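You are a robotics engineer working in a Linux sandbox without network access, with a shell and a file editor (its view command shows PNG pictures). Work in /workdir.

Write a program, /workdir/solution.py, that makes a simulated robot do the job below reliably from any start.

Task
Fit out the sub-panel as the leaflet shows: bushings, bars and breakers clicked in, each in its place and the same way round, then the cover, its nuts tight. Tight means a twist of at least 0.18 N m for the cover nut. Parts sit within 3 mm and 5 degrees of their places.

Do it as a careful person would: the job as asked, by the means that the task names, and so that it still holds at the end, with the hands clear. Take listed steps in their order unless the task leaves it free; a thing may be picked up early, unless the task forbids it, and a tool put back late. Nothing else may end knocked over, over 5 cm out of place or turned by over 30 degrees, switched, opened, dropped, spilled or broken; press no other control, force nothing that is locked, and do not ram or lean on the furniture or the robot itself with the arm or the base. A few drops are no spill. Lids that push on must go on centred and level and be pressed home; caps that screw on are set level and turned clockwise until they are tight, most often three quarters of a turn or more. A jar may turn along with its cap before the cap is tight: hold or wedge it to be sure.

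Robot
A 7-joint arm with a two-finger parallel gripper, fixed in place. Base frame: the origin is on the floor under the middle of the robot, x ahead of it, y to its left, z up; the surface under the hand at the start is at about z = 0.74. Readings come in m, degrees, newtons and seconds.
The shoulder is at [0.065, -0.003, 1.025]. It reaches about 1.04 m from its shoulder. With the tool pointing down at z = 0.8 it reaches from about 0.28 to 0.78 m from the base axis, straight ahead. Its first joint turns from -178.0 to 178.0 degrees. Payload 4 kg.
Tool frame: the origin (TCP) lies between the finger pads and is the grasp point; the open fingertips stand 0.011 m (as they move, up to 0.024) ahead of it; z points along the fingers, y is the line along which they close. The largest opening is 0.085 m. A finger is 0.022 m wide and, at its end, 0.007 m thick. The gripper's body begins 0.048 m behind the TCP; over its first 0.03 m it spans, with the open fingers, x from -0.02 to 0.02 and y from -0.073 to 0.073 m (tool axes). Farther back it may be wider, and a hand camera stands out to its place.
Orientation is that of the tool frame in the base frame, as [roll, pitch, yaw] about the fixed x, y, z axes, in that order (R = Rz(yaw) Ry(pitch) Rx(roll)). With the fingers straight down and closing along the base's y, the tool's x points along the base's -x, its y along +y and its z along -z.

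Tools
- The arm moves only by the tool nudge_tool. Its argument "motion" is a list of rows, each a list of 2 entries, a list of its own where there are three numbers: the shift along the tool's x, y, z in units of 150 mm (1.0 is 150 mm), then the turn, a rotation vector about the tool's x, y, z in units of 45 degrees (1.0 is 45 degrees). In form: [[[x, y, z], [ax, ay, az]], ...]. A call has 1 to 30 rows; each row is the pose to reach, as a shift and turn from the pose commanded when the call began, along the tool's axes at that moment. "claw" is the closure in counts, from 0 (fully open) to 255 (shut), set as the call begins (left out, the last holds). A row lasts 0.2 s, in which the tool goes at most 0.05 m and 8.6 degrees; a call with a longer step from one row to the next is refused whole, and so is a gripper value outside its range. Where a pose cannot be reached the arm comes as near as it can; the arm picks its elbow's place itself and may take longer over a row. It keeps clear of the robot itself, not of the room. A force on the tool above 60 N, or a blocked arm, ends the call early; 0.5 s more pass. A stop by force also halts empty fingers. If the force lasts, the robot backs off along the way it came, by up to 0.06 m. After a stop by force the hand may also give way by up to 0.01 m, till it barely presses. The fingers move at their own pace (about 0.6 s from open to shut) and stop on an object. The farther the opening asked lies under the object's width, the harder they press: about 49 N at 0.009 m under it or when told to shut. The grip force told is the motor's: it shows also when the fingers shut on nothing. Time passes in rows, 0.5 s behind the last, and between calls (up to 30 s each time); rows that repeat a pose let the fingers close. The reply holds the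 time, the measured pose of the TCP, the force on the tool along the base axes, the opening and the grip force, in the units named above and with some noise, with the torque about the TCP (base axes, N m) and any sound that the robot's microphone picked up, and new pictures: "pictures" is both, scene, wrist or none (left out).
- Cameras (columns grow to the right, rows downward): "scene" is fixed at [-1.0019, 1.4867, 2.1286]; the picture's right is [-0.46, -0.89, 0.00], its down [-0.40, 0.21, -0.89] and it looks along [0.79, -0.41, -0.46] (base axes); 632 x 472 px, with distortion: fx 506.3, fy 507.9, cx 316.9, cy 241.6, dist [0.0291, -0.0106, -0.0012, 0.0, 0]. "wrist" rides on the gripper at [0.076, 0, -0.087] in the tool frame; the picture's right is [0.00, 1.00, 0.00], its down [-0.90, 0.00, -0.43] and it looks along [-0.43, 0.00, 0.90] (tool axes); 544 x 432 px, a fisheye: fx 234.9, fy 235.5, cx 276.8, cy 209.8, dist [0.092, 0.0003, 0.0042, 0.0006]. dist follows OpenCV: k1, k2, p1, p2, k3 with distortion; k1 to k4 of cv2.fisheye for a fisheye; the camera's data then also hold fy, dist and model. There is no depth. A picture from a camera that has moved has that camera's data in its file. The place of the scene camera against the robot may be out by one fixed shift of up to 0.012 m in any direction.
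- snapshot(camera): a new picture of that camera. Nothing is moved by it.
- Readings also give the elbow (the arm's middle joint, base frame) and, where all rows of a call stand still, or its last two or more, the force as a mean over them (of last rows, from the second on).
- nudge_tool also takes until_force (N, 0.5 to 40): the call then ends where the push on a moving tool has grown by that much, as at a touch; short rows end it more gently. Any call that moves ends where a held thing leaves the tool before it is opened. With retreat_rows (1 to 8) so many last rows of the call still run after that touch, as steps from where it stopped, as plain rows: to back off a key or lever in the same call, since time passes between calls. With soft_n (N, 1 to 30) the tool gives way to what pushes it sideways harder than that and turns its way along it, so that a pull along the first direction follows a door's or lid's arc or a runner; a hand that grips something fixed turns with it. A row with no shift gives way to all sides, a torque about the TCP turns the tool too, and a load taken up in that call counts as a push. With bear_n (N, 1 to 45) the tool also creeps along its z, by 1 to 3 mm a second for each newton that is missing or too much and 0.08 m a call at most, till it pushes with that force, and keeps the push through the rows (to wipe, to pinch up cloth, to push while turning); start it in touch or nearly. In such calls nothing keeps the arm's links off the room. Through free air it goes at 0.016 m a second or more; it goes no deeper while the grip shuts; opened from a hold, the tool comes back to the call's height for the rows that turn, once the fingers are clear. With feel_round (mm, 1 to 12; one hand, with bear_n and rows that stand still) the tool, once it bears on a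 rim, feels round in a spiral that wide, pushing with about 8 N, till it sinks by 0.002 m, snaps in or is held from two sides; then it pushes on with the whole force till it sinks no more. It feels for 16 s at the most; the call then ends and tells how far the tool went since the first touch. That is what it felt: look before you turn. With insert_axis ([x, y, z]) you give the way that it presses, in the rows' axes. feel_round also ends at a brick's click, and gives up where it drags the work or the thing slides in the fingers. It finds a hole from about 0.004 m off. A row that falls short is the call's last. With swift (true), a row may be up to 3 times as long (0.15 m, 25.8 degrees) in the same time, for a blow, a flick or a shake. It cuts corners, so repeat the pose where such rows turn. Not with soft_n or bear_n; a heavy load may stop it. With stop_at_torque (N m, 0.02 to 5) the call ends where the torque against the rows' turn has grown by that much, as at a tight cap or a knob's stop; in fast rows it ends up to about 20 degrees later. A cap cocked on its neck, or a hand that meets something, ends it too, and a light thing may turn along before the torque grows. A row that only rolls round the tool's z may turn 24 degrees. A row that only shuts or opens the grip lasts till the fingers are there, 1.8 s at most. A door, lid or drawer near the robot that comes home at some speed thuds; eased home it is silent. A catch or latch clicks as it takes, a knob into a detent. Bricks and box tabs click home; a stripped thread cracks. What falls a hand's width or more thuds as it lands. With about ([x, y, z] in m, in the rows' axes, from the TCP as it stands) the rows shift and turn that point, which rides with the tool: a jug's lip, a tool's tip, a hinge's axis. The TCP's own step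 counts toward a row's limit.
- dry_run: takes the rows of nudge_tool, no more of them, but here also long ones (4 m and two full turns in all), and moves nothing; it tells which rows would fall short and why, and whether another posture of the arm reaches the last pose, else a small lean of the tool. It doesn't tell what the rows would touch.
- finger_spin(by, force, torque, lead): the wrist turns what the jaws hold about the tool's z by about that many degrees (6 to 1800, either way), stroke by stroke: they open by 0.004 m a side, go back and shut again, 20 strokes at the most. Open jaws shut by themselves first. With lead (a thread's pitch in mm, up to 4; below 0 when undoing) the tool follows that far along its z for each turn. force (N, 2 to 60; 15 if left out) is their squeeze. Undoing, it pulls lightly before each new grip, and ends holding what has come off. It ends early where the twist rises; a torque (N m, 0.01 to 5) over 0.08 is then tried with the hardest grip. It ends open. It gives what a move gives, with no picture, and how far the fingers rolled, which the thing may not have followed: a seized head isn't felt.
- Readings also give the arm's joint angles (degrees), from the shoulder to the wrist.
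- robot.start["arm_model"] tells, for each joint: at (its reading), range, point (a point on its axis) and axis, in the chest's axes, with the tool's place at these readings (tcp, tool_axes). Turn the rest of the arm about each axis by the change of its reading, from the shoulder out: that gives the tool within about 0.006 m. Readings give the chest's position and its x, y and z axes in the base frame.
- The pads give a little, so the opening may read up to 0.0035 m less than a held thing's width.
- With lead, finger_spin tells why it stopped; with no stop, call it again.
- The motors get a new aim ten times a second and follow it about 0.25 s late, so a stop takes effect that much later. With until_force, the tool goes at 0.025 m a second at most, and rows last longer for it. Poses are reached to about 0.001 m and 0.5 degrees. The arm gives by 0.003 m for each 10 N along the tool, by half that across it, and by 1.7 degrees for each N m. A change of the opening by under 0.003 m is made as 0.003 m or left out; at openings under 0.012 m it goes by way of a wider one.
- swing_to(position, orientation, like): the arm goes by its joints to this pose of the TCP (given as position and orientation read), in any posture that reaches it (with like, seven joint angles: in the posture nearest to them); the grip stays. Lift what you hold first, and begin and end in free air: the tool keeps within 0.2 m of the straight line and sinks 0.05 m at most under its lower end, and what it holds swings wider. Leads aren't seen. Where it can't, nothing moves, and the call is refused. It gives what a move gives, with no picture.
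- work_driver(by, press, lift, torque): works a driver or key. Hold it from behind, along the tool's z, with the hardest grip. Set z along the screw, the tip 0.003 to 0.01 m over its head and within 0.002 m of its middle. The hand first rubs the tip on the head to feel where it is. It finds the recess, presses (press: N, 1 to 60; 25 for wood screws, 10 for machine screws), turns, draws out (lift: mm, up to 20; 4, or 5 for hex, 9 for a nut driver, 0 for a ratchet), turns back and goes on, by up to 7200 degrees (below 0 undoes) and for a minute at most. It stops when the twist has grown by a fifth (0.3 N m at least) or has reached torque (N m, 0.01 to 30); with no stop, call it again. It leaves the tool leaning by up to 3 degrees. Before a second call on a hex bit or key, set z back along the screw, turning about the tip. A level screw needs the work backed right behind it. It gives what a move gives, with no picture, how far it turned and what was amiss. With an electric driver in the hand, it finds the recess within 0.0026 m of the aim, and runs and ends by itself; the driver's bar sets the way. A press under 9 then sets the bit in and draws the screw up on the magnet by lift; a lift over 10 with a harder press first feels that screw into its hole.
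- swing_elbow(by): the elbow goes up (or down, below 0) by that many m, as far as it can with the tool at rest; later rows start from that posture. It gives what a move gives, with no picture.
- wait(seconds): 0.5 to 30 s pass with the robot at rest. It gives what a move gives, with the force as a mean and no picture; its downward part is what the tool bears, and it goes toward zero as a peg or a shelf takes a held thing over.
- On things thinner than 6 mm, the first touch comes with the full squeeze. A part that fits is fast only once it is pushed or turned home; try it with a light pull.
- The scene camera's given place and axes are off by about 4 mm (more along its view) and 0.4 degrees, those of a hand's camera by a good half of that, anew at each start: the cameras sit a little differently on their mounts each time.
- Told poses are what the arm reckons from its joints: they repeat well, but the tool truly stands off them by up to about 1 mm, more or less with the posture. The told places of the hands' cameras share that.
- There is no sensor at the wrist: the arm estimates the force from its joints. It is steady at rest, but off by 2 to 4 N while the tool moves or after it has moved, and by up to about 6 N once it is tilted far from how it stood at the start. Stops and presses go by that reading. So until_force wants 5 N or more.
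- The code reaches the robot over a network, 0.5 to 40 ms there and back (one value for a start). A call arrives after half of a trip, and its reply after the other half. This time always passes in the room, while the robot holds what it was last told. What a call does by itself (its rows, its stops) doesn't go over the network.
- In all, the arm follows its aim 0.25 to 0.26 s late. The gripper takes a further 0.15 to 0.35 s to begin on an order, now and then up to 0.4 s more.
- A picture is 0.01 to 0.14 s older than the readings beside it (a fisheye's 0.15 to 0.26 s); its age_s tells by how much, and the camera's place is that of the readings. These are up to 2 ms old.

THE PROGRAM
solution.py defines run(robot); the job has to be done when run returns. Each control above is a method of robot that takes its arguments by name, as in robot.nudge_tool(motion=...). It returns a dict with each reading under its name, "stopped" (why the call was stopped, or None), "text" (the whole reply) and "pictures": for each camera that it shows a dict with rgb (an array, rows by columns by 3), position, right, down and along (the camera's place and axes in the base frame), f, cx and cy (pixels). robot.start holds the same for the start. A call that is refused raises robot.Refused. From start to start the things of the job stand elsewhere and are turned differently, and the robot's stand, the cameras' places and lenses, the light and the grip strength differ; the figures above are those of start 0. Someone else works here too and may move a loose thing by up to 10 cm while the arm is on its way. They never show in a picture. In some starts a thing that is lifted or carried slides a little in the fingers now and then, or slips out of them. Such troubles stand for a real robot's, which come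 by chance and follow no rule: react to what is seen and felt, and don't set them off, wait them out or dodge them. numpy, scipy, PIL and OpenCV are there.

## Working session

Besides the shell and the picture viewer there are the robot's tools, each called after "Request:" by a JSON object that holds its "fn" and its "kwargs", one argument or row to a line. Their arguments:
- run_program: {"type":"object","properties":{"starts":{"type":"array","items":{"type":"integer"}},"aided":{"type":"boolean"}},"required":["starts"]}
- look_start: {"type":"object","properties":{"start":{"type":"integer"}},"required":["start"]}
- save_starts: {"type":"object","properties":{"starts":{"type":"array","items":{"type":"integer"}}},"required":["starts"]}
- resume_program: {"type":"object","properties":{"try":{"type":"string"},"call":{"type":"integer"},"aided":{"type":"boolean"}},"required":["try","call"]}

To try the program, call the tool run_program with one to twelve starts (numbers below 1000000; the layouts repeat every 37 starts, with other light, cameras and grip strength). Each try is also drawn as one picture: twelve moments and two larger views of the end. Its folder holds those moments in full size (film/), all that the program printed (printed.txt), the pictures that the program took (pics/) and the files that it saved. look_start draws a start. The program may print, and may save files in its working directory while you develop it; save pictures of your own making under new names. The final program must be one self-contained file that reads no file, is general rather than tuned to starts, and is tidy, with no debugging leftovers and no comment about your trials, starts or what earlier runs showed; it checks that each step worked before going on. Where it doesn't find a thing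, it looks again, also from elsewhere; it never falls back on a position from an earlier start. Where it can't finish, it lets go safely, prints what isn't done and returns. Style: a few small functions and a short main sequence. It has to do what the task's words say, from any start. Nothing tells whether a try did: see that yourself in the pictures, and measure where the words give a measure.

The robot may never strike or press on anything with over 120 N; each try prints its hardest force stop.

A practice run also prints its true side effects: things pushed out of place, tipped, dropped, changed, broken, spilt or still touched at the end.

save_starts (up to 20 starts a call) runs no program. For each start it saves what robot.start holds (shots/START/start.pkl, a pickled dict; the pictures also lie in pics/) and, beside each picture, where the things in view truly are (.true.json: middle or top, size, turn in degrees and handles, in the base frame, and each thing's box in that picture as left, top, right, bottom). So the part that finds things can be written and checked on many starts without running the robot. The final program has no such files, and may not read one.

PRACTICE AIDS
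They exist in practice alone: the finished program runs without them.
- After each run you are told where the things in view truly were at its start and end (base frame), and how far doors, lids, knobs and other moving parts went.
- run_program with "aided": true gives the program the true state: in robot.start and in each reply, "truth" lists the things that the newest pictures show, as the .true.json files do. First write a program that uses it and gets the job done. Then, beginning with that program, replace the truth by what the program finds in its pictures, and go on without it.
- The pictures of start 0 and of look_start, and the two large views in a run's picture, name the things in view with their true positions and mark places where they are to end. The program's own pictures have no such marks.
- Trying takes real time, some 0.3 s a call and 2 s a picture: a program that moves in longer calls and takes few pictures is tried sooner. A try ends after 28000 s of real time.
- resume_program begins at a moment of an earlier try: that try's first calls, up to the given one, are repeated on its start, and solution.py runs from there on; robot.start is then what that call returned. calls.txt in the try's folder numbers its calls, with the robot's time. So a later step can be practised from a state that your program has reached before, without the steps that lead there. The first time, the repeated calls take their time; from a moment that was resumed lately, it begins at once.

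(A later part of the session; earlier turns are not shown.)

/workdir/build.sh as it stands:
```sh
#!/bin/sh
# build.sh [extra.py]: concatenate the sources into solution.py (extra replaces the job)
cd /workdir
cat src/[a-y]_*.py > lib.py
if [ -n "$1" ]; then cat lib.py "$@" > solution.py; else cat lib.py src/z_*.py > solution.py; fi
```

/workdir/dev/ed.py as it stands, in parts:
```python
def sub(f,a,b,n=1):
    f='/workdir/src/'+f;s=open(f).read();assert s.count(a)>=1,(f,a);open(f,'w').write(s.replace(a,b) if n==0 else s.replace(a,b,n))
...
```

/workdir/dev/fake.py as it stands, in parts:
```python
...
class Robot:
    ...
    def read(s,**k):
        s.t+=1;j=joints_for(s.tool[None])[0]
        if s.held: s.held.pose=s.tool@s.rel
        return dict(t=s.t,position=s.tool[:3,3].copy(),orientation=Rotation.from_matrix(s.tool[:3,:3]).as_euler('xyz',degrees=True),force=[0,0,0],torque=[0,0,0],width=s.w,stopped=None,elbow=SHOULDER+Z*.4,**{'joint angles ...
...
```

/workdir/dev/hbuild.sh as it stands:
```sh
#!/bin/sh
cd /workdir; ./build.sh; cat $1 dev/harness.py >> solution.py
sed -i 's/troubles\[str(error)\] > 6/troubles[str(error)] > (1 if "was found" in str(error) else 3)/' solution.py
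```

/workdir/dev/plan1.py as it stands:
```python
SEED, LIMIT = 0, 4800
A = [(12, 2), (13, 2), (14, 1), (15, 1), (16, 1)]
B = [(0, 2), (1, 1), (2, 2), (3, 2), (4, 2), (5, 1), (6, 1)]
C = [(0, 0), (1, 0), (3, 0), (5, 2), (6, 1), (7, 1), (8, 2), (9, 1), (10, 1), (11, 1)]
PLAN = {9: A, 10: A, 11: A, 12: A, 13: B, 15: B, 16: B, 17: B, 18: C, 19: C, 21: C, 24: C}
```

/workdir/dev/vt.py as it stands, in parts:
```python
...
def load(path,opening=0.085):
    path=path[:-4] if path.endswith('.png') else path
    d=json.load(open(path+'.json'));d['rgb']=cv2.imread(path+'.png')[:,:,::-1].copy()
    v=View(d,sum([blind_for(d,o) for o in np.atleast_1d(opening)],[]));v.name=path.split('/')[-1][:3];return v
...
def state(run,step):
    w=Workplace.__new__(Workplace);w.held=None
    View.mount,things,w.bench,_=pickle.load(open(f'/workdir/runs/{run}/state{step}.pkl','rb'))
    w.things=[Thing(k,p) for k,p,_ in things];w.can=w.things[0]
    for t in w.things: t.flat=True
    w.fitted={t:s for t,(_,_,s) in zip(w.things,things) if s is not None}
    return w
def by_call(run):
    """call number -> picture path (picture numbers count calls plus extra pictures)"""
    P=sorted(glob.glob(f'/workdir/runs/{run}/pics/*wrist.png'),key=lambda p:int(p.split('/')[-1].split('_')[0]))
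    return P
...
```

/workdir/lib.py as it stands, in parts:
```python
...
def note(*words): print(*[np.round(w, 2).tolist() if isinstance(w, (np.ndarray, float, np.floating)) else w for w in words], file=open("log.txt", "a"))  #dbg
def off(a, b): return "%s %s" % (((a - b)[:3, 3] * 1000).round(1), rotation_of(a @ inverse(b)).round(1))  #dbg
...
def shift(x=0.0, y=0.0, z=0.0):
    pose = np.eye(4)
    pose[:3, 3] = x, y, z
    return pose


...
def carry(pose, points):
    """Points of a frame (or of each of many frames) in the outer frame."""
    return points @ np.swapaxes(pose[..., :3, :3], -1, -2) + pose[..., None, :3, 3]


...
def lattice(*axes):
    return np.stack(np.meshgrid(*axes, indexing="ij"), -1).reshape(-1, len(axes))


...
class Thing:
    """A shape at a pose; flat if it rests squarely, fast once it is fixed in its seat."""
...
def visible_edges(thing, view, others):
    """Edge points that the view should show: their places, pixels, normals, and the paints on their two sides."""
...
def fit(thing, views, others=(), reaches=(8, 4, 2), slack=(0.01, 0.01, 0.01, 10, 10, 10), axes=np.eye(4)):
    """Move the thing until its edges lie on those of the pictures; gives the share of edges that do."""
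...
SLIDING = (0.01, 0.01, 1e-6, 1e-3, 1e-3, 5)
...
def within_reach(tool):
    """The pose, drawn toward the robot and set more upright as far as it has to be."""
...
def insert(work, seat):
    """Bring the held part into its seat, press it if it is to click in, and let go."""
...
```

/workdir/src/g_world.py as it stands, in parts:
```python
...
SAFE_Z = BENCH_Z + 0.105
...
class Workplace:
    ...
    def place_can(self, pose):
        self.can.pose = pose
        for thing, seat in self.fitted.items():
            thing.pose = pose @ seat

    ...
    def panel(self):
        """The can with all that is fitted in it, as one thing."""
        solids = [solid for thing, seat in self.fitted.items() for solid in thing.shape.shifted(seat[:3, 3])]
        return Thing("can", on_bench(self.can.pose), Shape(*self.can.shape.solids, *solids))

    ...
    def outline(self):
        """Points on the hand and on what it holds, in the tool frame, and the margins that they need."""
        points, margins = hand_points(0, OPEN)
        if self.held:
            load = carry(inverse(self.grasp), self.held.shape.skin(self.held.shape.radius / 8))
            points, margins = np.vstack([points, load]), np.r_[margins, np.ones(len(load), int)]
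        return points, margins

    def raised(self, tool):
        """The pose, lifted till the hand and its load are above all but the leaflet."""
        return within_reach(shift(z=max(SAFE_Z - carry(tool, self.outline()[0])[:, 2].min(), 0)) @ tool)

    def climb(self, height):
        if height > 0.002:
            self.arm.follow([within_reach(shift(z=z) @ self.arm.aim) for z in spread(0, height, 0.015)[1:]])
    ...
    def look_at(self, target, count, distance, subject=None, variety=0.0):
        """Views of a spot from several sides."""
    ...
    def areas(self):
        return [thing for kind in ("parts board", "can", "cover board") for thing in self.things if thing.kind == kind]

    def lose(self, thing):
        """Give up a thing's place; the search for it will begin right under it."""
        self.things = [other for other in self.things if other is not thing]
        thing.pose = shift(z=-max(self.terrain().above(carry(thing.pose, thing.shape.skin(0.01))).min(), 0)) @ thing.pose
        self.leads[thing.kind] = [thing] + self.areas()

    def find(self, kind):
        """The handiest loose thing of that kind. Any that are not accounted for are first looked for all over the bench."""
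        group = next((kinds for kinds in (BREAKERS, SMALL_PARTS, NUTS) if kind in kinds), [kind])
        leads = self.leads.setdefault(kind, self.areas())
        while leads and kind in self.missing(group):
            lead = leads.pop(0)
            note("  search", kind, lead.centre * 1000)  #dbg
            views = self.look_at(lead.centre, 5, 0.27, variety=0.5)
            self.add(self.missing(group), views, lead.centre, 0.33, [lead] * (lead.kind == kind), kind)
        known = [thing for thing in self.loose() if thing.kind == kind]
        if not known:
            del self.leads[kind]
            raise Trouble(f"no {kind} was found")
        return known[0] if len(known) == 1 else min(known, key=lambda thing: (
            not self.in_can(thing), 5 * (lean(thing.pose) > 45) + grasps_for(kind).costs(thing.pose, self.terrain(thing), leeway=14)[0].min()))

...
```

View /workdir/tmp/a.png

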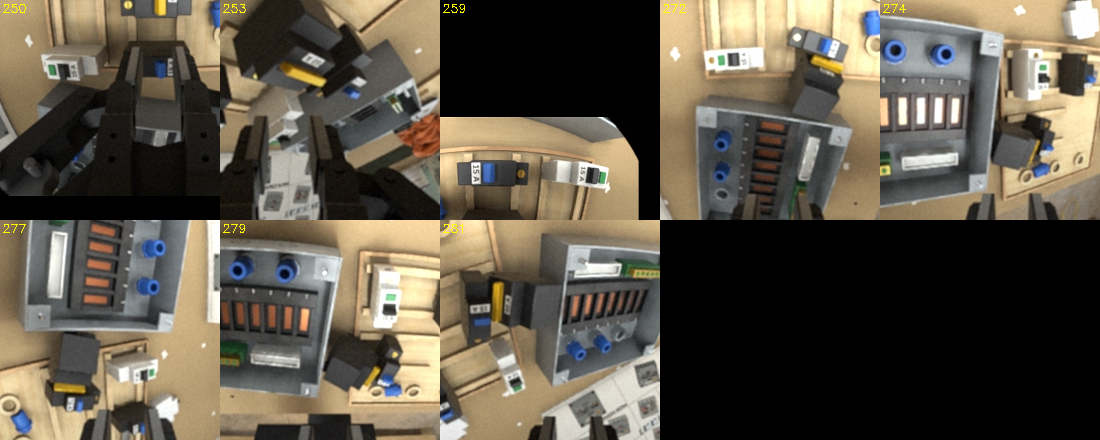

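```bash
cd /workdir && cat dev/brief.sh; cat dev/vt.py; cat dev/d6.py; sed -n 1,200p runs/021_start21/log.txt | grep -v '^  \(hold\|can\|press\|aligned\|entered\|hover\|grip\|found\)' | cut -c1-170 | tail -40
```

```text
#!/bin/sh
# brief.sh log: the gist of a log
grep -a "^OK\|^FAILED\|^DROP\|^TROUBLE\|^ pinch\|^ drag\|^ park\|Error\|^  File\|^DONE" "$@" | grep -av "forced drop" | cut -c1-${W:-130}
import sys,json,glob,time,pickle
sys.path.insert(0,'/workdir');sys.path.insert(0,'/workdir/dev')
from lib import *
import lib
def blind_for(d,opening=0.085):
    T=shift(*d['position']);T[:3,:3]=np.transpose([d['right'],d['down'],d['along']])
    C=shift(0.076,0,-0.087);C[:3,:3]=np.transpose([[0,1,0],unit(np.array([-0.903,0,-0.4295])),unit(np.array([-0.4295,0,0.903]))])
    tool=T@inverse(C)
    if hasattr(lib,'hand_blocks'): return [carry(tool,b) for b in hand_blocks(opening)[:-2]]
    B=[]
    for s in (-1,1):
        B+=[lattice((-.012,.012),(s*.041,s*.052),(-.03,.013)),lattice((-.018,.018),(s*.04,s*.076),(-.07,-.024)),lattice((-.02,.02),(s*.01,s*.05),(-.08,-.035))]
    B+=[lattice((-.038,.038),(-.04,.04),(-.09,-.063))]
    return [carry(tool,b) for b in B]
def load(path,opening=0.085):
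    path=path[:-4] if path.endswith('.png') else path
    d=json.load(open(path+'.json'));d['rgb']=cv2.imread(path+'.png')[:,:,::-1].copy()
    v=View(d,sum([blind_for(d,o) for o in np.atleast_1d(opening)],[]));v.name=path.split('/')[-1][:3];return v
def views_of(folder): return [load(f) for f in sorted(glob.glob(folder+'/pics/*wrist.png'))]
def save(n,rgb): cv2.imwrite(n,np.ascontiguousarray(rgb[:,:,::-1]))
def overlay(things,view,others=(),size=400,focus=None,half=None,draw=True):
    focus=things[0] if focus is None else focus
    c=view.project(focus.centre[None])[0];half=half or min(280,1.15*view.focal[0]*focus.shape.radius/norm(focus.centre-view.eye)+4)
    s=size/(2*half);M=np.array([[s,0,size/2-s*c[0]],[0,s,size/2-s*c[1]]])
    im=cv2.warpAffine(view.rgb,M,(size,size),flags=cv2.INTER_CUBIC)
    for t in things if draw else []:
        p,uv,n,pa=visible_edges(t,view,[o for o in list(things)+list(others) if o is not t])
        for q in uv*s+M[:,2]: cv2.circle(im,(int(q[0]*16),int(q[1]*16)),12,(255,0,255),-1,cv2.LINE_AA,4)
    cv2.putText(im,getattr(view,'name',''),(2,12),0,.4,(255,255,0),1)
    return im
def mont(ims,cols,name='/workdir/tmp/a.png'):
    ims=list(ims)
    while len(ims)%cols: ims.append(ims[0]*0)
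    save(name,np.vstack([np.hstack(ims[k:k+cols]) for k in range(0,len(ims),cols)]))
def near(V,t,k):
    L=[v for v in V if v.shows(v.project(carry(t.pose,t.shape.corners))).mean()>(.9 if t.shape.radius<.1 else .45)]
    return sorted(L,key=lambda v:norm(v.eye-t.centre))[:k]
def show(p): 
    return '%s yaw %.2f lean %.2f'%((p[:3,3]*1000).round(2),np.degrees(np.arctan2(p[1,0],p[0,0])),lean(p))
KIND={'sub-panel can':'can','panel cover':'cover','cable bushing':'bushing','cover nut':'nut'}
def guesses(t):
    k=KIND.get(t['name'],t['name'])
    if k not in SHAPES: return []
    c=np.array([0,0,t['size'][2]/2]);out=[]
    if t['tilt']<3: R=[turn(Z,t['yaw'])]
    elif k in('bushing','nut'): R=[turn(Z,a)@turn(Y,t['tilt']) for a in range(0,360,15)]
    elif k=='cover': R=[turn(Z,t['yaw'])]
    elif 'bar' in k: R=[turn(Z,t['yaw'])@turn(X,s*t['tilt']) for s in(-1,1)]
    else: R=[turn(Z,t['yaw']+a)@turn(Y,s*t['tilt']) for s in(-1,1) for a in (0,90,180,270)]
    return [Thing(k,shift(*t['centre'])@r@shift(*-c)) for r in R]
def from_truth(L,V,n=6):
    T=[]
    for t in sorted(L,key=lambda t:t['tilt']):
        G=guesses(t)
        if not G: continue
        W=near(V,G[0],n)
        sc=[fit(g,W[:3],T,reaches=(3,),slack=(.001,)*3+(3,)*3) for g in G] if len(G)>1 else [0]
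        g=G[int(np.argmax(sc))];g.truth=t;T.append(g)
    for g in T:
        g.share=fit(g,near(V,g,n),[o for o in T if o is not g],reaches=(3,2),slack=(.002,)*3+(3,)*3)
    return T
def ortho(v,pose,c,half,n=300):
    g=np.mgrid[:n,:n];s=2*half/n
    P=np.stack([c[0]-half+g[1]*s,c[1]+half-g[0]*s,np.full((n,n),c[2])],-1)/1000
    uv=v.project(carry(pose,P.reshape(-1,3))).reshape(n,n,2)
    im=cv2.remap(v.rgb,uv.astype(np.float32),None,cv2.INTER_CUBIC);return im,v.shows(uv).mean()
def ring(im,c,half,x,y,r):
    s=len(im)/(2*half);cv2.circle(im,(int((x-c[0]+half)*s*16),int((c[1]+half-y)*s*16)),int(r*s*16),(255,0,255),1,cv2.LINE_AA,4)
def ref(s):
    View.mount,L=pickle.load(open(f'/workdir/tmp/ref{s}.pkl','rb'))
    return views_of(f'/workdir/data/{s}'),[Thing(k,p) for k,p,_ in L]
def det(s):
    View.mount,L=pickle.load(open(f'/workdir/tmp/det{s}.pkl','rb'))
    return [Thing(k,p) for k,p,_ in L]
def drawn(v,K,which=None):
    im=v.rgb.copy()
    for t in K if which is None else which:
        if t.kind not in FURNITURE+['can','cover'] or which is not None:
            for q in visible_edges(t,v,[o for o in K if o is not t])[1]: cv2.circle(im,(int(q[0]*16),int(q[1]*16)),6,(255,0,255),-1,cv2.LINE_AA,4)
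            cv2.putText(im,t.kind[:2],v.project(t.centre).astype(int),0,.45,(0,255,255),1)
    return im
def state(run,step):
    w=Workplace.__new__(Workplace);w.held=None
    View.mount,things,w.bench,_=pickle.load(open(f'/workdir/runs/{run}/state{step}.pkl','rb'))
    w.things=[Thing(k,p) for k,p,_ in things];w.can=w.things[0]
    for t in w.things: t.flat=True
    w.fitted={t:s for t,(_,_,s) in zip(w.things,things) if s is not None}
    return w
def by_call(run):
    """call number -> picture path (picture numbers count calls plus extra pictures)"""
    P=sorted(glob.glob(f'/workdir/runs/{run}/pics/*wrist.png'),key=lambda p:int(p.split('/')[-1].split('_')[0]))
    return P
def crop(v,p,r=.09,size=300):
    c=v.project(np.array([p]))[0];half=min(200,v.focal[0]*r/norm(p-v.eye));s=size/(2*half)
    im=cv2.warpAffine(v.rgb,np.array([[s,0,size/2-s*c[0]],[0,s,size/2-s*c[1]]]),(size,size),flags=cv2.INTER_CUBIC)
    cv2.putText(im,v.name,(2,12),0,.4,(255,255,0),1);return im
from vt import *
run=sys.argv[1];lo,hi=map(int,sys.argv[2:4]);p=np.array(eval(sys.argv[4]));r=float(sys.argv[5]) if len(sys.argv)>5 else .12
V=[load(q) for q in by_call(run) if lo<=int(q.split('/')[-1].split('_')[0])<=hi]
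print([(v.name,(v.eye*1000).round().tolist()) for v in V])
mont([crop(v,p,r,220) for v in V[:10]],5)
    self.add(self.missing(group), views, lead.centre, 0.33, [lead] * (lead.kind == kind), kind)
    ~~~~~~~~^^^^^^^^^^^^^^^^^^^^^^^^^^^^^^^^^^^^^^^^^^^^^^^^^^^^^^^^^^^^^^^^^^^^^^^^^^^^^^^^^^^
  File "solution.py", line 1421, in add
    if fallen: dump_search(self, kinds, views, middle, reach, hints, fallen)  #dbg
               ~~~~~~~~~~~^^^^^^^^^^^^^^^^^^^^^^^^^^^^^^^^^^^^^^^^^^^^^^^^^^
  File "solution.py", line 1525, in dump_search
    pickle.dump((kinds, views, View.mount, [(t.kind, t.pose) for t in work.others()], middle, reach, [(t.kind, t.pose) for t in hints], fallen), open(f"search{work.arm.ca
    ~~~~~~~~~~~^^^^^^^^^^^^^^^^^^^^^^^^^^^^^^^^^^^^^^^^^^^^^^^^^^^^^^^^^^^^^^^^^^^^^^^^^^^^^^^^^^^^^^^^^^^^^^^^^^^^^^^^^^^^^^^^^^^^^^^^^^^^^^^^^^^^^^^^^^^^^^^^^^^^^^^^^^^
_pickle.PicklingError: Can't pickle <class '<run_path>.View'>: import of module '<run_path>' failed

STEP 7 call 280 t 695.7
  inspected [ -0.2 -14.7   0. ] [-0.   0.   9.1]
 move arc fault breaker call 285 t 709.3 cost 0.37 True w 42.0 tilt 0.0 0.0 9.5 [528.99, 114.62, 831.61]
DROP any arc fault breaker call 297 [-97.0, -42.0, 145.0] snap
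TROUBLE call 297: forced drop 297
  lost arc fault breaker [556.0, 32.8, 924.2]
  search arc fault breaker [555.66, 32.81, 801.08]
FAILED 7 PicklingError("Can't pickle <class '<run_path>.View'>: import of module '<run_path>' failed") Traceback (most recent call last):
  File "solution.py", line 2020, in run
    persist(work, 14, advance, *STEPS[step])
    ~~~~~~~^^^^^^^^^^^^^^^^^^^^^^^^^^^^^^^^^
  File "solution.py", line 1927, in persist
    if action(work, *arguments):
       ~~~~~~^^^^^^^^^^^^^^^^^^
  File "solution.py", line 1890, in advance
    bring(work, kind, seat)
    ~~~~~^^^^^^^^^^^^^^^^^^
  File "solution.py", line 1866, in bring
    thing = work.inspect(work.find(kind))
                         ~~~~~~~~~^^^^^^
  File "solution.py", line 1496, in find
    self.add(self.missing(group), views, lead.centre, 0.33, [lead] * (lead.kind == kind), kind)
    ~~~~~~~~^^^^^^^^^^^^^^^^^^^^^^^^^^^^^^^^^^^^^^^^^^^^^^^^^^^^^^^^^^^^^^^^^^^^^^^^^^^^^^^^^^^
  File "solution.py", line 1421, in add
    if fallen: dump_search(self, kinds, views, middle, reach, hints, fallen)  #dbg
               ~~~~~~~~~~~^^^^^^^^^^^^^^^^^^^^^^^^^^^^^^^^^^^^^^^^^^^^^^^^^^
  File "solution.py", line 1525, in dump_search
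    pickle.dump((kinds, views, View.mount, [(t.kind, t.pose) for t in work.others()], middle, reach, [(t.kind, t.pose) for t in hints], fallen), open(f"search{work.arm.ca
    ~~~~~~~~~~~^^^^^^^^^^^^^^^^^^^^^^^^^^^^^^^^^^^^^^^^^^^^^^^^^^^^^^^^^^^^^^^^^^^^^^^^^^^^^^^^^^^^^^^^^^^^^^^^^^^^^^^^^^^^^^^^^^^^^^^^^^^^^^^^^^^^^^^^^^^^^^^^^^^^^^^^^^^
_pickle.PicklingError: Can't pickle <class '<run_path>.View'>: import of module '<run_path>' failed
```

```bash
cd /workdir && cat dev/ed.py && cat > tmp/e1.py <<'EOF'
import sys; sys.path.insert(0,'/workdir/dev')
from ed import *
sub('src/g_world.py','''    def raised(self, tool):
        """The pose, lifted till the hand and its load are above all but the leaflet."""
        return within_reach(shift(z=max(SAFE_Z - carry(tool, self.outline()[0])[:, 2].min(), 0)) @ tool)
''','''    def raised(self, tool):
        """The pose, lifted till the hand and its load are above all but the leaflet, and above a part that is lost."""
        things = self.others() + [leads[0] for leads in self.leads.values() if leads]
        tops = [carry(thing.pose, thing.shape.corners)[:, 2].max() + 0.013 for thing in things if thing.kind != "leaflet"]
        return within_reach(shift(z=max(max([SAFE_Z] + tops) - carry(tool, self.outline()[0])[:, 2].min(), 0)) @ tool)
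''')
sub('src/g_world.py','''    def lose(self, thing):''','''    def refresh(self, views):
        """Follow the can and the boards where the views show that they have been pushed a little."""
        for area in self.areas():
            whole, others = self.panel() if area is self.can else area, self.others(area, *self.fitted)
            if sum(len(visible_edges(whole, view, others)[0]) for view in views) < 300:
                continue
            share = fit(Thing(area.kind, whole.pose, whole.shape), views, others, (2,), (1e-3, 1e-3, 1e-6, 1e-3, 1e-3, 0.2))
            steps = lattice(*[(-0.018, 0, 0.018)] * 2, [0]) if share < 0.45 else np.zeros((1, 3))
            guesses = [Thing(area.kind, shift(*step) @ whole.pose, whole.shape) for step in steps]
            shares = {guess: fit(guess, views, others, (8, 5, 3, 2), SLIDING) for guess in guesses}
            best = max(shares, key=shares.get)
            note("  refresh", area.kind, share, shares[best], off(best.pose, whole.pose))  #dbg
            if shares[best] > max(1.25 * share, 0.25):
                area.pose = best.pose
        self.place_can(self.can.pose)

    def lose(self, thing):''')
sub('src/g_world.py','''            lead = leads.pop(0)
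            note("  search", kind, lead.centre * 1000)  #dbg
            views = self.look_at(lead.centre, 5, 0.27, variety=0.5)
''','''            note("  search", kind, leads[0].centre * 1000)  #dbg
            views, lead = self.look_at(leads[0].centre, 5, 0.27, variety=0.5), leads.pop(0)
            self.refresh(views)
''')
EOF
python3 tmp/e1.py && ./build.sh && cat > dev/d7.py <<'EOF'
from vt import *
run,step,lo,hi=sys.argv[1],*map(int,sys.argv[2:5])
w=state(run,step); w.leads={}
V=[load(q,(0,0.085)) for q in by_call(run) if lo<=int(q.split('/')[-1].split('_')[0])<=hi]
lib.note=lambda *a: print(*[np.round(x,2) if isinstance(x,(float,np.floating)) else x for x in a])
t=time.time(); print([v.name for v in V], [(a.kind,sum(len(visible_edges(a,v,w.others(a))[0]) for v in V)) for a in w.areas()]); w.refresh(V); print(time.time()-t)
EOF
ls runs/021_start21/*.pkl | tr '\n' ' '; OMP_NUM_THREADS=1 python3 dev/d7.py 021_start21 5 272 281
```

```text
def sub(f,a,b,n=1):
    f='/workdir/src/'+f;s=open(f).read();assert s.count(a)>=1,(f,a);open(f,'w').write(s.replace(a,b) if n==0 else s.replace(a,b,n))
def cut(f,a,b,new):
    f='/workdir/src/'+f;s=open(f).read();i=s.index(a);j=s.index(b,i) if b else len(s);open(f,'w').write(s[:i]+new+s[j:])
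runs/021_start21/hold0065.pkl runs/021_start21/hold0081.pkl runs/021_start21/hold0099.pkl runs/021_start21/hold0101.pkl runs/021_start21/hold0129.pkl runs/021_start21/hold0148.pkl runs/021_start21/hold0165.pkl runs/021_start21/hold0167.pkl runs/021_start21/hold0196.pkl runs/021_start21/hold0198.pkl runs/021_start21/search0245.pkl runs/021_start21/search0278.pkl runs/021_start21/search0310.pkl runs/021_start21/search0344.pkl runs/021_start21/search0358.pkl runs/021_start21/search0371.pkl runs/021_start21/search0383.pkl runs/021_start21/state0.pkl runs/021_start21/state1.pkl runs/021_start21/state10.pkl runs/021_start21/state11.pkl runs/021_start21/state3.pkl runs/021_start21/state5.pkl runs/021_start21/state6.pkl runs/021_start21/state7.pkl runs/021_start21/state8.pkl runs/021_start21/state9.pkl Traceback (most recent call last):
  File "/workdir/tmp/e1.py", line 3, in <module>
    sub('src/g_world.py','''    def raised(self, tool):
    ~~~^^^^^^^^^^^^^^^^^^^^^^^^^^^^^^^^^^^^^^^^^^^^^^^^
            """The pose, lifted till the hand and its load are above all but the leaflet."""
            ^^^^^^^^^^^^^^^^^^^^^^^^^^^^^^^^^^^^^^^^^^^^^^^^^^^^^^^^^^^^^^^^^^^^^^^^^^^^^^^^
    ...<5 lines>...
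            return within_reach(shift(z=max(max([SAFE_Z] + tops) - carry(tool, self.outline()[0])[:, 2].min(), 0)) @ tool)
            ^^^^^^^^^^^^^^^^^^^^^^^^^^^^^^^^^^^^^^^^^^^^^^^^^^^^^^^^^^^^^^^^^^^^^^^^^^^^^^^^^^^^^^^^^^^^^^^^^^^^^^^^^^^^^^
    ''')
    ^^^^
  File "/workdir/dev/ed.py", line 2, in sub
    f='/workdir/src/'+f;s=open(f).read();assert s.count(a)>=1,(f,a);open(f,'w').write(s.replace(a,b) if n==0 else s.replace(a,b,n))
                          ~~~~^^^
FileNotFoundError: [Errno 2] No such file or directory: '/workdir/src/src/g_world.py'
python3.13: can't open file '/workdir/dev/d7.py': [Errno 2] No such file or directory
```

```bash
cd /workdir && sed -i "s#'src/#'#" tmp/e1.py && python3 tmp/e1.py && ./build.sh; cat > dev/d7.py <<'EOF'
from vt import *
run,step,lo,hi=sys.argv[1],*map(int,sys.argv[2:5])
w=state(run,step); w.leads={}
V=[load(q,(0,0.085)) for q in by_call(run) if lo<=int(q.split('/')[-1].split('_')[0])<=hi]
lib.note=lambda *a: print(*[np.round(x,2) if isinstance(x,(float,np.floating)) else x for x in a])
t=time.time(); print([v.name for v in V], [(a.kind,sum(len(visible_edges(a,v,w.others(a))[0]) for v in V)) for a in w.areas()]); w.refresh(V); print(time.time()-t)
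EOF
OMP_NUM_THREADS=1 python3 dev/d7.py 021_start21 5 272 281
```

```text
['272', '274', '277', '279', '281'] [('parts board', 3737), ('can', 8036), ('cover board', 697)]
  refresh parts board 0.43 0.43 [-0.  -0.1  0. ] [-0.  0. -0.]
  refresh can 0.5 0.5 [ 0.4 -0.   0. ] [-0. -0.  0.]
  refresh cover board 0.35 0.36 [ 5.5  0.1 -0. ] [-0.  -0.  -0.1]
6.019107103347778
```

```bash
cd /workdir && ls runs/021_start21/pics | grep wrist.png | cut -d_ -f1 | sort -n | tail -45 | tr '\n' ' '; grep -a "search\|DROP\|TROUBLE\|^STEP\|^  can\| move" runs/021_start21/log.txt | grep -v "File\|self\.\|dump" | tail -32 | cut -c1-120
```

```text
259 272 274 277 279 281 287 290 294 307 309 311 314 316 322 324 328 341 343 345 348 350 356 359 363 377 379 381 384 386 392 395 397 399 401 406 408 411 413 415 419 422 424 426 428   can 0.45 [ 0.1 -0.2 -0. ] [-0.   0.1 -0. ]
  can 0.43 [-0.  -0.1  0. ] [-0.   0.1  0.1]
STEP 3 call 180 t 459.1
 move ground bar call 184 t 468.5 cost 0.71 True w 12.0 tilt 0.0 0.0 9.5 [471.86, 184.76, 803.2]
  can 0.54 [-0.4  0.8 -0. ] [ 0.1  0.1 -0. ]
  can 0.54 [ 0.2 -0.1 -0. ] [-0.  0.  0.]
STEP 5 call 213 t 523.6
 move double breaker call 219 t 533.0 cost 0.37 True w 42.0 tilt 0.0 0.0 9.5 [518.72, 51.96, 831.61]
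DROP can double breaker call 233 [-136.0, -3.0, 136.0] snap
TROUBLE call 233: forced drop 233
  search double breaker [512.79, 0.85, 849.69]
STEP 6 call 247 t 609.5
 move lighting breaker call 253 t 621.6 cost 0.37 True w 42.0 tilt 0.0 0.0 9.5 [524.88, 89.56, 831.61]
DROP can lighting breaker call 265 [-100.0, 3.0, 136.0] snap
TROUBLE call 265: forced drop 265
  search lighting breaker [515.44, 36.23, 839.79]
STEP 7 call 280 t 695.7
 move arc fault breaker call 285 t 709.3 cost 0.37 True w 42.0 tilt 0.0 0.0 9.5 [528.99, 114.62, 831.61]
DROP any arc fault breaker call 297 [-97.0, -42.0, 145.0] snap
TROUBLE call 297: forced drop 297
  search arc fault breaker [555.66, 32.81, 801.08]
STEP 8 call 312 t 776.4
 move outlet breaker call 318 t 791.0 cost 10.48 False w 42.0 tilt 45.0 45.0 9.5 [443.91, -387.72, 817.92]
DROP any outlet breaker call 330 [-562.0, -3.0, 60.0] snap
TROUBLE call 330: forced drop 330
  search outlet breaker [440.63, -431.29, 778.74]
STEP 9 call 346 t 866.1
  search lighting breaker [469.74, -174.9, 747.75]
STEP 10 call 360 t 917.2
  search outlet breaker [469.74, -174.9, 747.75]
STEP 11 call 373 t 961.8
  search arc fault breaker [469.74, -174.9, 747.75]
```

```bash
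cd /workdir && for r in "307 316" "341 350" "377 386" "392 401" "406 415" "419 428"; do OMP_NUM_THREADS=1 python3 dev/d7.py 021_start21 5 $r | grep -v "cover board"; done
```

```text
  refresh parts board 0.42 0.42 [-1.7  1.  -0. ] [ 0.   0.  -1.1]
  refresh can 0.19 0.47 [ 4.6 10.9 -0. ] [ 0.  -0.  -0.2]
13.900446891784668
  refresh parts board 0.31 0.42 [-1.5 -4.1 -0. ] [-0.  -0.  -1.7]
  refresh can 0.15 0.37 [ 5.9 23.5 -0. ] [ 0.  -0.   1.8]
13.506577730178833
  refresh parts board 0.24 0.41 [-2.2 -3.9 -0. ] [ 0.  -0.  -1.5]
2.0719053745269775
  refresh parts board 0.23 0.39 [-1.4 -4.3 -0. ] [ 0.   0.  -1.7]
  refresh can 0.11 0.32 [ 5.9 23.9  0. ] [-0.  -0.   1.8]
7.236599683761597
  refresh parts board 0.23 0.38 [-1.3 -4.4 -0. ] [ 0.   0.  -1.7]
  refresh can 0.14 0.33 [ 5.8 24.5 -0. ] [-0.  0.  2.]
7.871920108795166
  refresh parts board 0.24 0.37 [-1.3 -4.1 -0. ] [ 0.   0.  -1.7]
  refresh can 0.11 0.32 [ 6.  24.1 -0. ] [ 0.  -0.   2.2]
7.020625829696655
```

```bash
cd /workdir && sed -n 1,200p dev/fake.py | head -120; OMP_NUM_THREADS=1 timeout 500 python3 dev/fake.py 9 5:1 0:1 2>&1 | tail -8; W=150 dev/brief.sh tmp/fake_start9/log.txt
```

```text
# crude kinematic stand-in for the robot, to smoke-test control flow offline: fake.py layout step:drops ...
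import sys,os,pickle,json,time,shutil
s=int(sys.argv[1]);d=f'/workdir/tmp/fake_start{s}';shutil.rmtree(d,ignore_errors=True);os.makedirs(d);os.chdir(d)
exec(open('/workdir/lib.py').read()+open('/workdir/src/z_job.py').read())
SEED,LIMIT=int(os.environ.get('SEED',0)),1e9;PLAN={s:[tuple(map(int,a.split(':'))) for a in sys.argv[2:]]}
exec(open('/workdir/dev/harness.py').read())
TRUE=[Thing(k,p) for k,p,_ in pickle.load(open(f'/workdir/tmp/flat{s}.pkl','rb'))[1]]
CAM=dict(f=234.9,fy=235.5,cx=276.8,cy=209.8,dist=[0.092,0.0003,0.0042,0.0006])
rng=np.random.default_rng(SEED)
def render(tool,things):
    c=tool@CAMERA;p=dict(CAM,position=c[:3,3],right=c[:3,0],down=c[:3,1],along=c[:3,2],rgb=np.zeros((432,544,3),np.uint8))
    m,View.mount=View.mount,np.eye(4);v=View(p);rays=v.rays(lattice(np.arange(432.),np.arange(544.))[:,::-1]);View.mount=m
    depth,paint=np.full(len(rays),np.inf),np.full(len(rays),0);shade=np.zeros(len(rays))
    for t in things:
        to=t.centre-c[:3,3];near=np.flatnonzero(to@to-np.maximum(rays@to,0)**2<t.shape.radius**2)
        if len(near):
            dd,so,fa=t.cast(c[:3,3],rays[near]);n=dd<depth[near];depth[near[n]]=dd[n];paint[near[n]]=t.shape.paint[so[n]];shade[near[n]]=np.array([-.2,0,.2])[fa[n]]+.08*(so[n]%3-1)
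    f=PAINT_MEAN[paint];l=np.exp(f[:,0]+shade);o=np.c_[l-.07,f[:,1]*l,f[:,2]*l]
    p['rgb']=cv2.GaussianBlur(np.clip(o@np.linalg.inv(TO_OPPONENT)*140+rng.normal(0,2,(len(o),3)),0,255).astype(np.uint8).reshape(432,544,3),(0,0),.7);return p
def settle_thing(t,others):
    T=Terrain(others);S=t.shape;P=S.skin(max(.003,S.radius/25))-S.centre;R=Rotation.from_matrix(t.pose[:3,:3]);xy=t.centre[:2]
    def h(R,xy):
        Q=R.apply(P);Q[:,:2]+=xy;return (T.heights.take(T.cells(Q))-Q[:,2]).max()
    z=h(R,xy);bad=0
    if t.centre[2]-z>.01 and t.kind!='cover': R=Rotation.from_rotvec(rng.normal(0,.7,3))*R;z=h(R,xy)
    for i in range(3000):
        R2=Rotation.from_rotvec(rng.normal(0,.035 if bad<150 else .01,3))*R;xy2=xy+rng.normal(0,.001,2);z2=h(R2,xy2)
        if z2<z-2e-5-.1*norm(xy2-xy): R,xy,z,bad=R2,xy2,z2,0
        else: bad+=1
        if bad>300: break
    t.pose=shift(*xy,z)@turn(R.as_rotvec(degrees=True))@shift(*-S.centre);note('   TRUE',t.kind,t.centre*1000,lean(t.pose))
class Robot:
    class Refused(Exception): pass
    def __init__(s): s.tool=shift(.2775,.3963,.9924)@DOWN@turn(Z,180)@turn(Z,180);s.w=.085;s.held=None;s.t=0;s.start=s.read()
    def read(s,**k):
        s.t+=1;j=joints_for(s.tool[None])[0]
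        if s.held: s.held.pose=s.tool@s.rel
        return dict(t=s.t,position=s.tool[:3,3].copy(),orientation=Rotation.from_matrix(s.tool[:3,:3]).as_euler('xyz',degrees=True),force=[0,0,0],torque=[0,0,0],width=s.w,stopped=None,elbow=SHOULDER+Z*.4,**{'joint angles':j},**k)
    def swing_to(s,position,orientation,like): s.tool=shift(*position);s.tool[:3,:3]=Rotation.from_euler('xyz',orientation,degrees=True).as_matrix();return s.read()
    def nudge_tool(s,motion,claw=None,pictures=None,bear_n=None,**k):
        M=np.array(motion);P=[np.eye(4)]+[shift(*m[0]*.15)@turn(m[1]*45) for m in M]
        if len(M)>30 or any(d>.0501 or a>8.61 for d,a in itertools.starmap(gap,itertools.pairwise(P))): raise s.Refused('rows')
        if claw is not None:
            w=.085*(1-claw/255)
            if w>s.w and s.held:
                t,s.held=s.held,None
                if not getattr(t,'seated',0): settle_thing(t,[o for o in TRUE if o is not t])
            if w<s.w and not s.held:
                for t in TRUE:
                    if t.kind.split()[-1] in HOLDS:
                        q=carry(inverse(s.tool)@t.pose,t.shape.skin(.002));q=q[(abs(q[:,0])<.011)&(q[:,2]<tip_depth(min(s.w,.08)))&(q[:,2]>-.03)&(abs(q[:,1])<s.w/2+.007)]
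                        if len(q) and abs(q[:,1]).max()<s.w/2+.001 and np.ptp(q[:,1])>w: s.held,s.rel,s.w=t,shift(y=-(q[:,1].max()+q[:,1].min())/2)@inverse(s.tool)@t.pose,np.ptp(q[:,1])-.001;t.seated=0;break
            if not s.held: s.w=w
        if k.get('until_force')==15:
            t=min(TRUE[1:],key=lambda t:norm(t.centre-s.tool[:3,3]-.024*s.tool[:3,2]));t.pose=shift(*(s.tool@P[-1]-s.tool)[:3,3],)@t.pose;settle_thing(t,[o for o in TRUE if o is not t])
        s.tool=s.tool@P[-1];r=s.read()
        if bear_n and s.held and bear_n>3:
            seat=min((TRUE[0].pose@shift(*np.divide(p,1000)) for k,p,_ in STEPS if k==s.held.kind),key=lambda p:gap(p,s.held.pose)[0])
            if norm((seat-s.held.pose)[:2,3])<.002: s.tool=shift(z=(seat-s.held.pose)[2,3])@s.tool;s.held.seated=1;r=s.read(heard='snap')
        if pictures: r['pictures']={'wrist':render(s.tool,TRUE)}
        return r
def quick_survey(work):
    work.things=[Thing(t.kind,t.pose.copy()) for t in TRUE];work.can=work.things[0]
    for t in work.things: t.flat=True
    work.bench=footprints(work.things);return True
Workplace.survey=quick_survey
STEPS=[(k,p,(lambda w,t:None) if f is tighten else f) for k,p,f in STEPS]
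run(Robot())
DROP any double breaker call 15 [-87.0, -269.0, 127.0] 
OK 5 real 63 cpu 63
DROP any bushing call 87 [-239.0, -181.0, 55.0] snap
OK 0 real 98 cpu 98
```

```bash
cd /workdir && rm -rf tmp/src_022 && cp -r src tmp/src_022 && dev/hbuild.sh dev/plan1.py && python3 -c "import ast;ast.parse(open('solution.py').read())"
```

```text
(no output)
```

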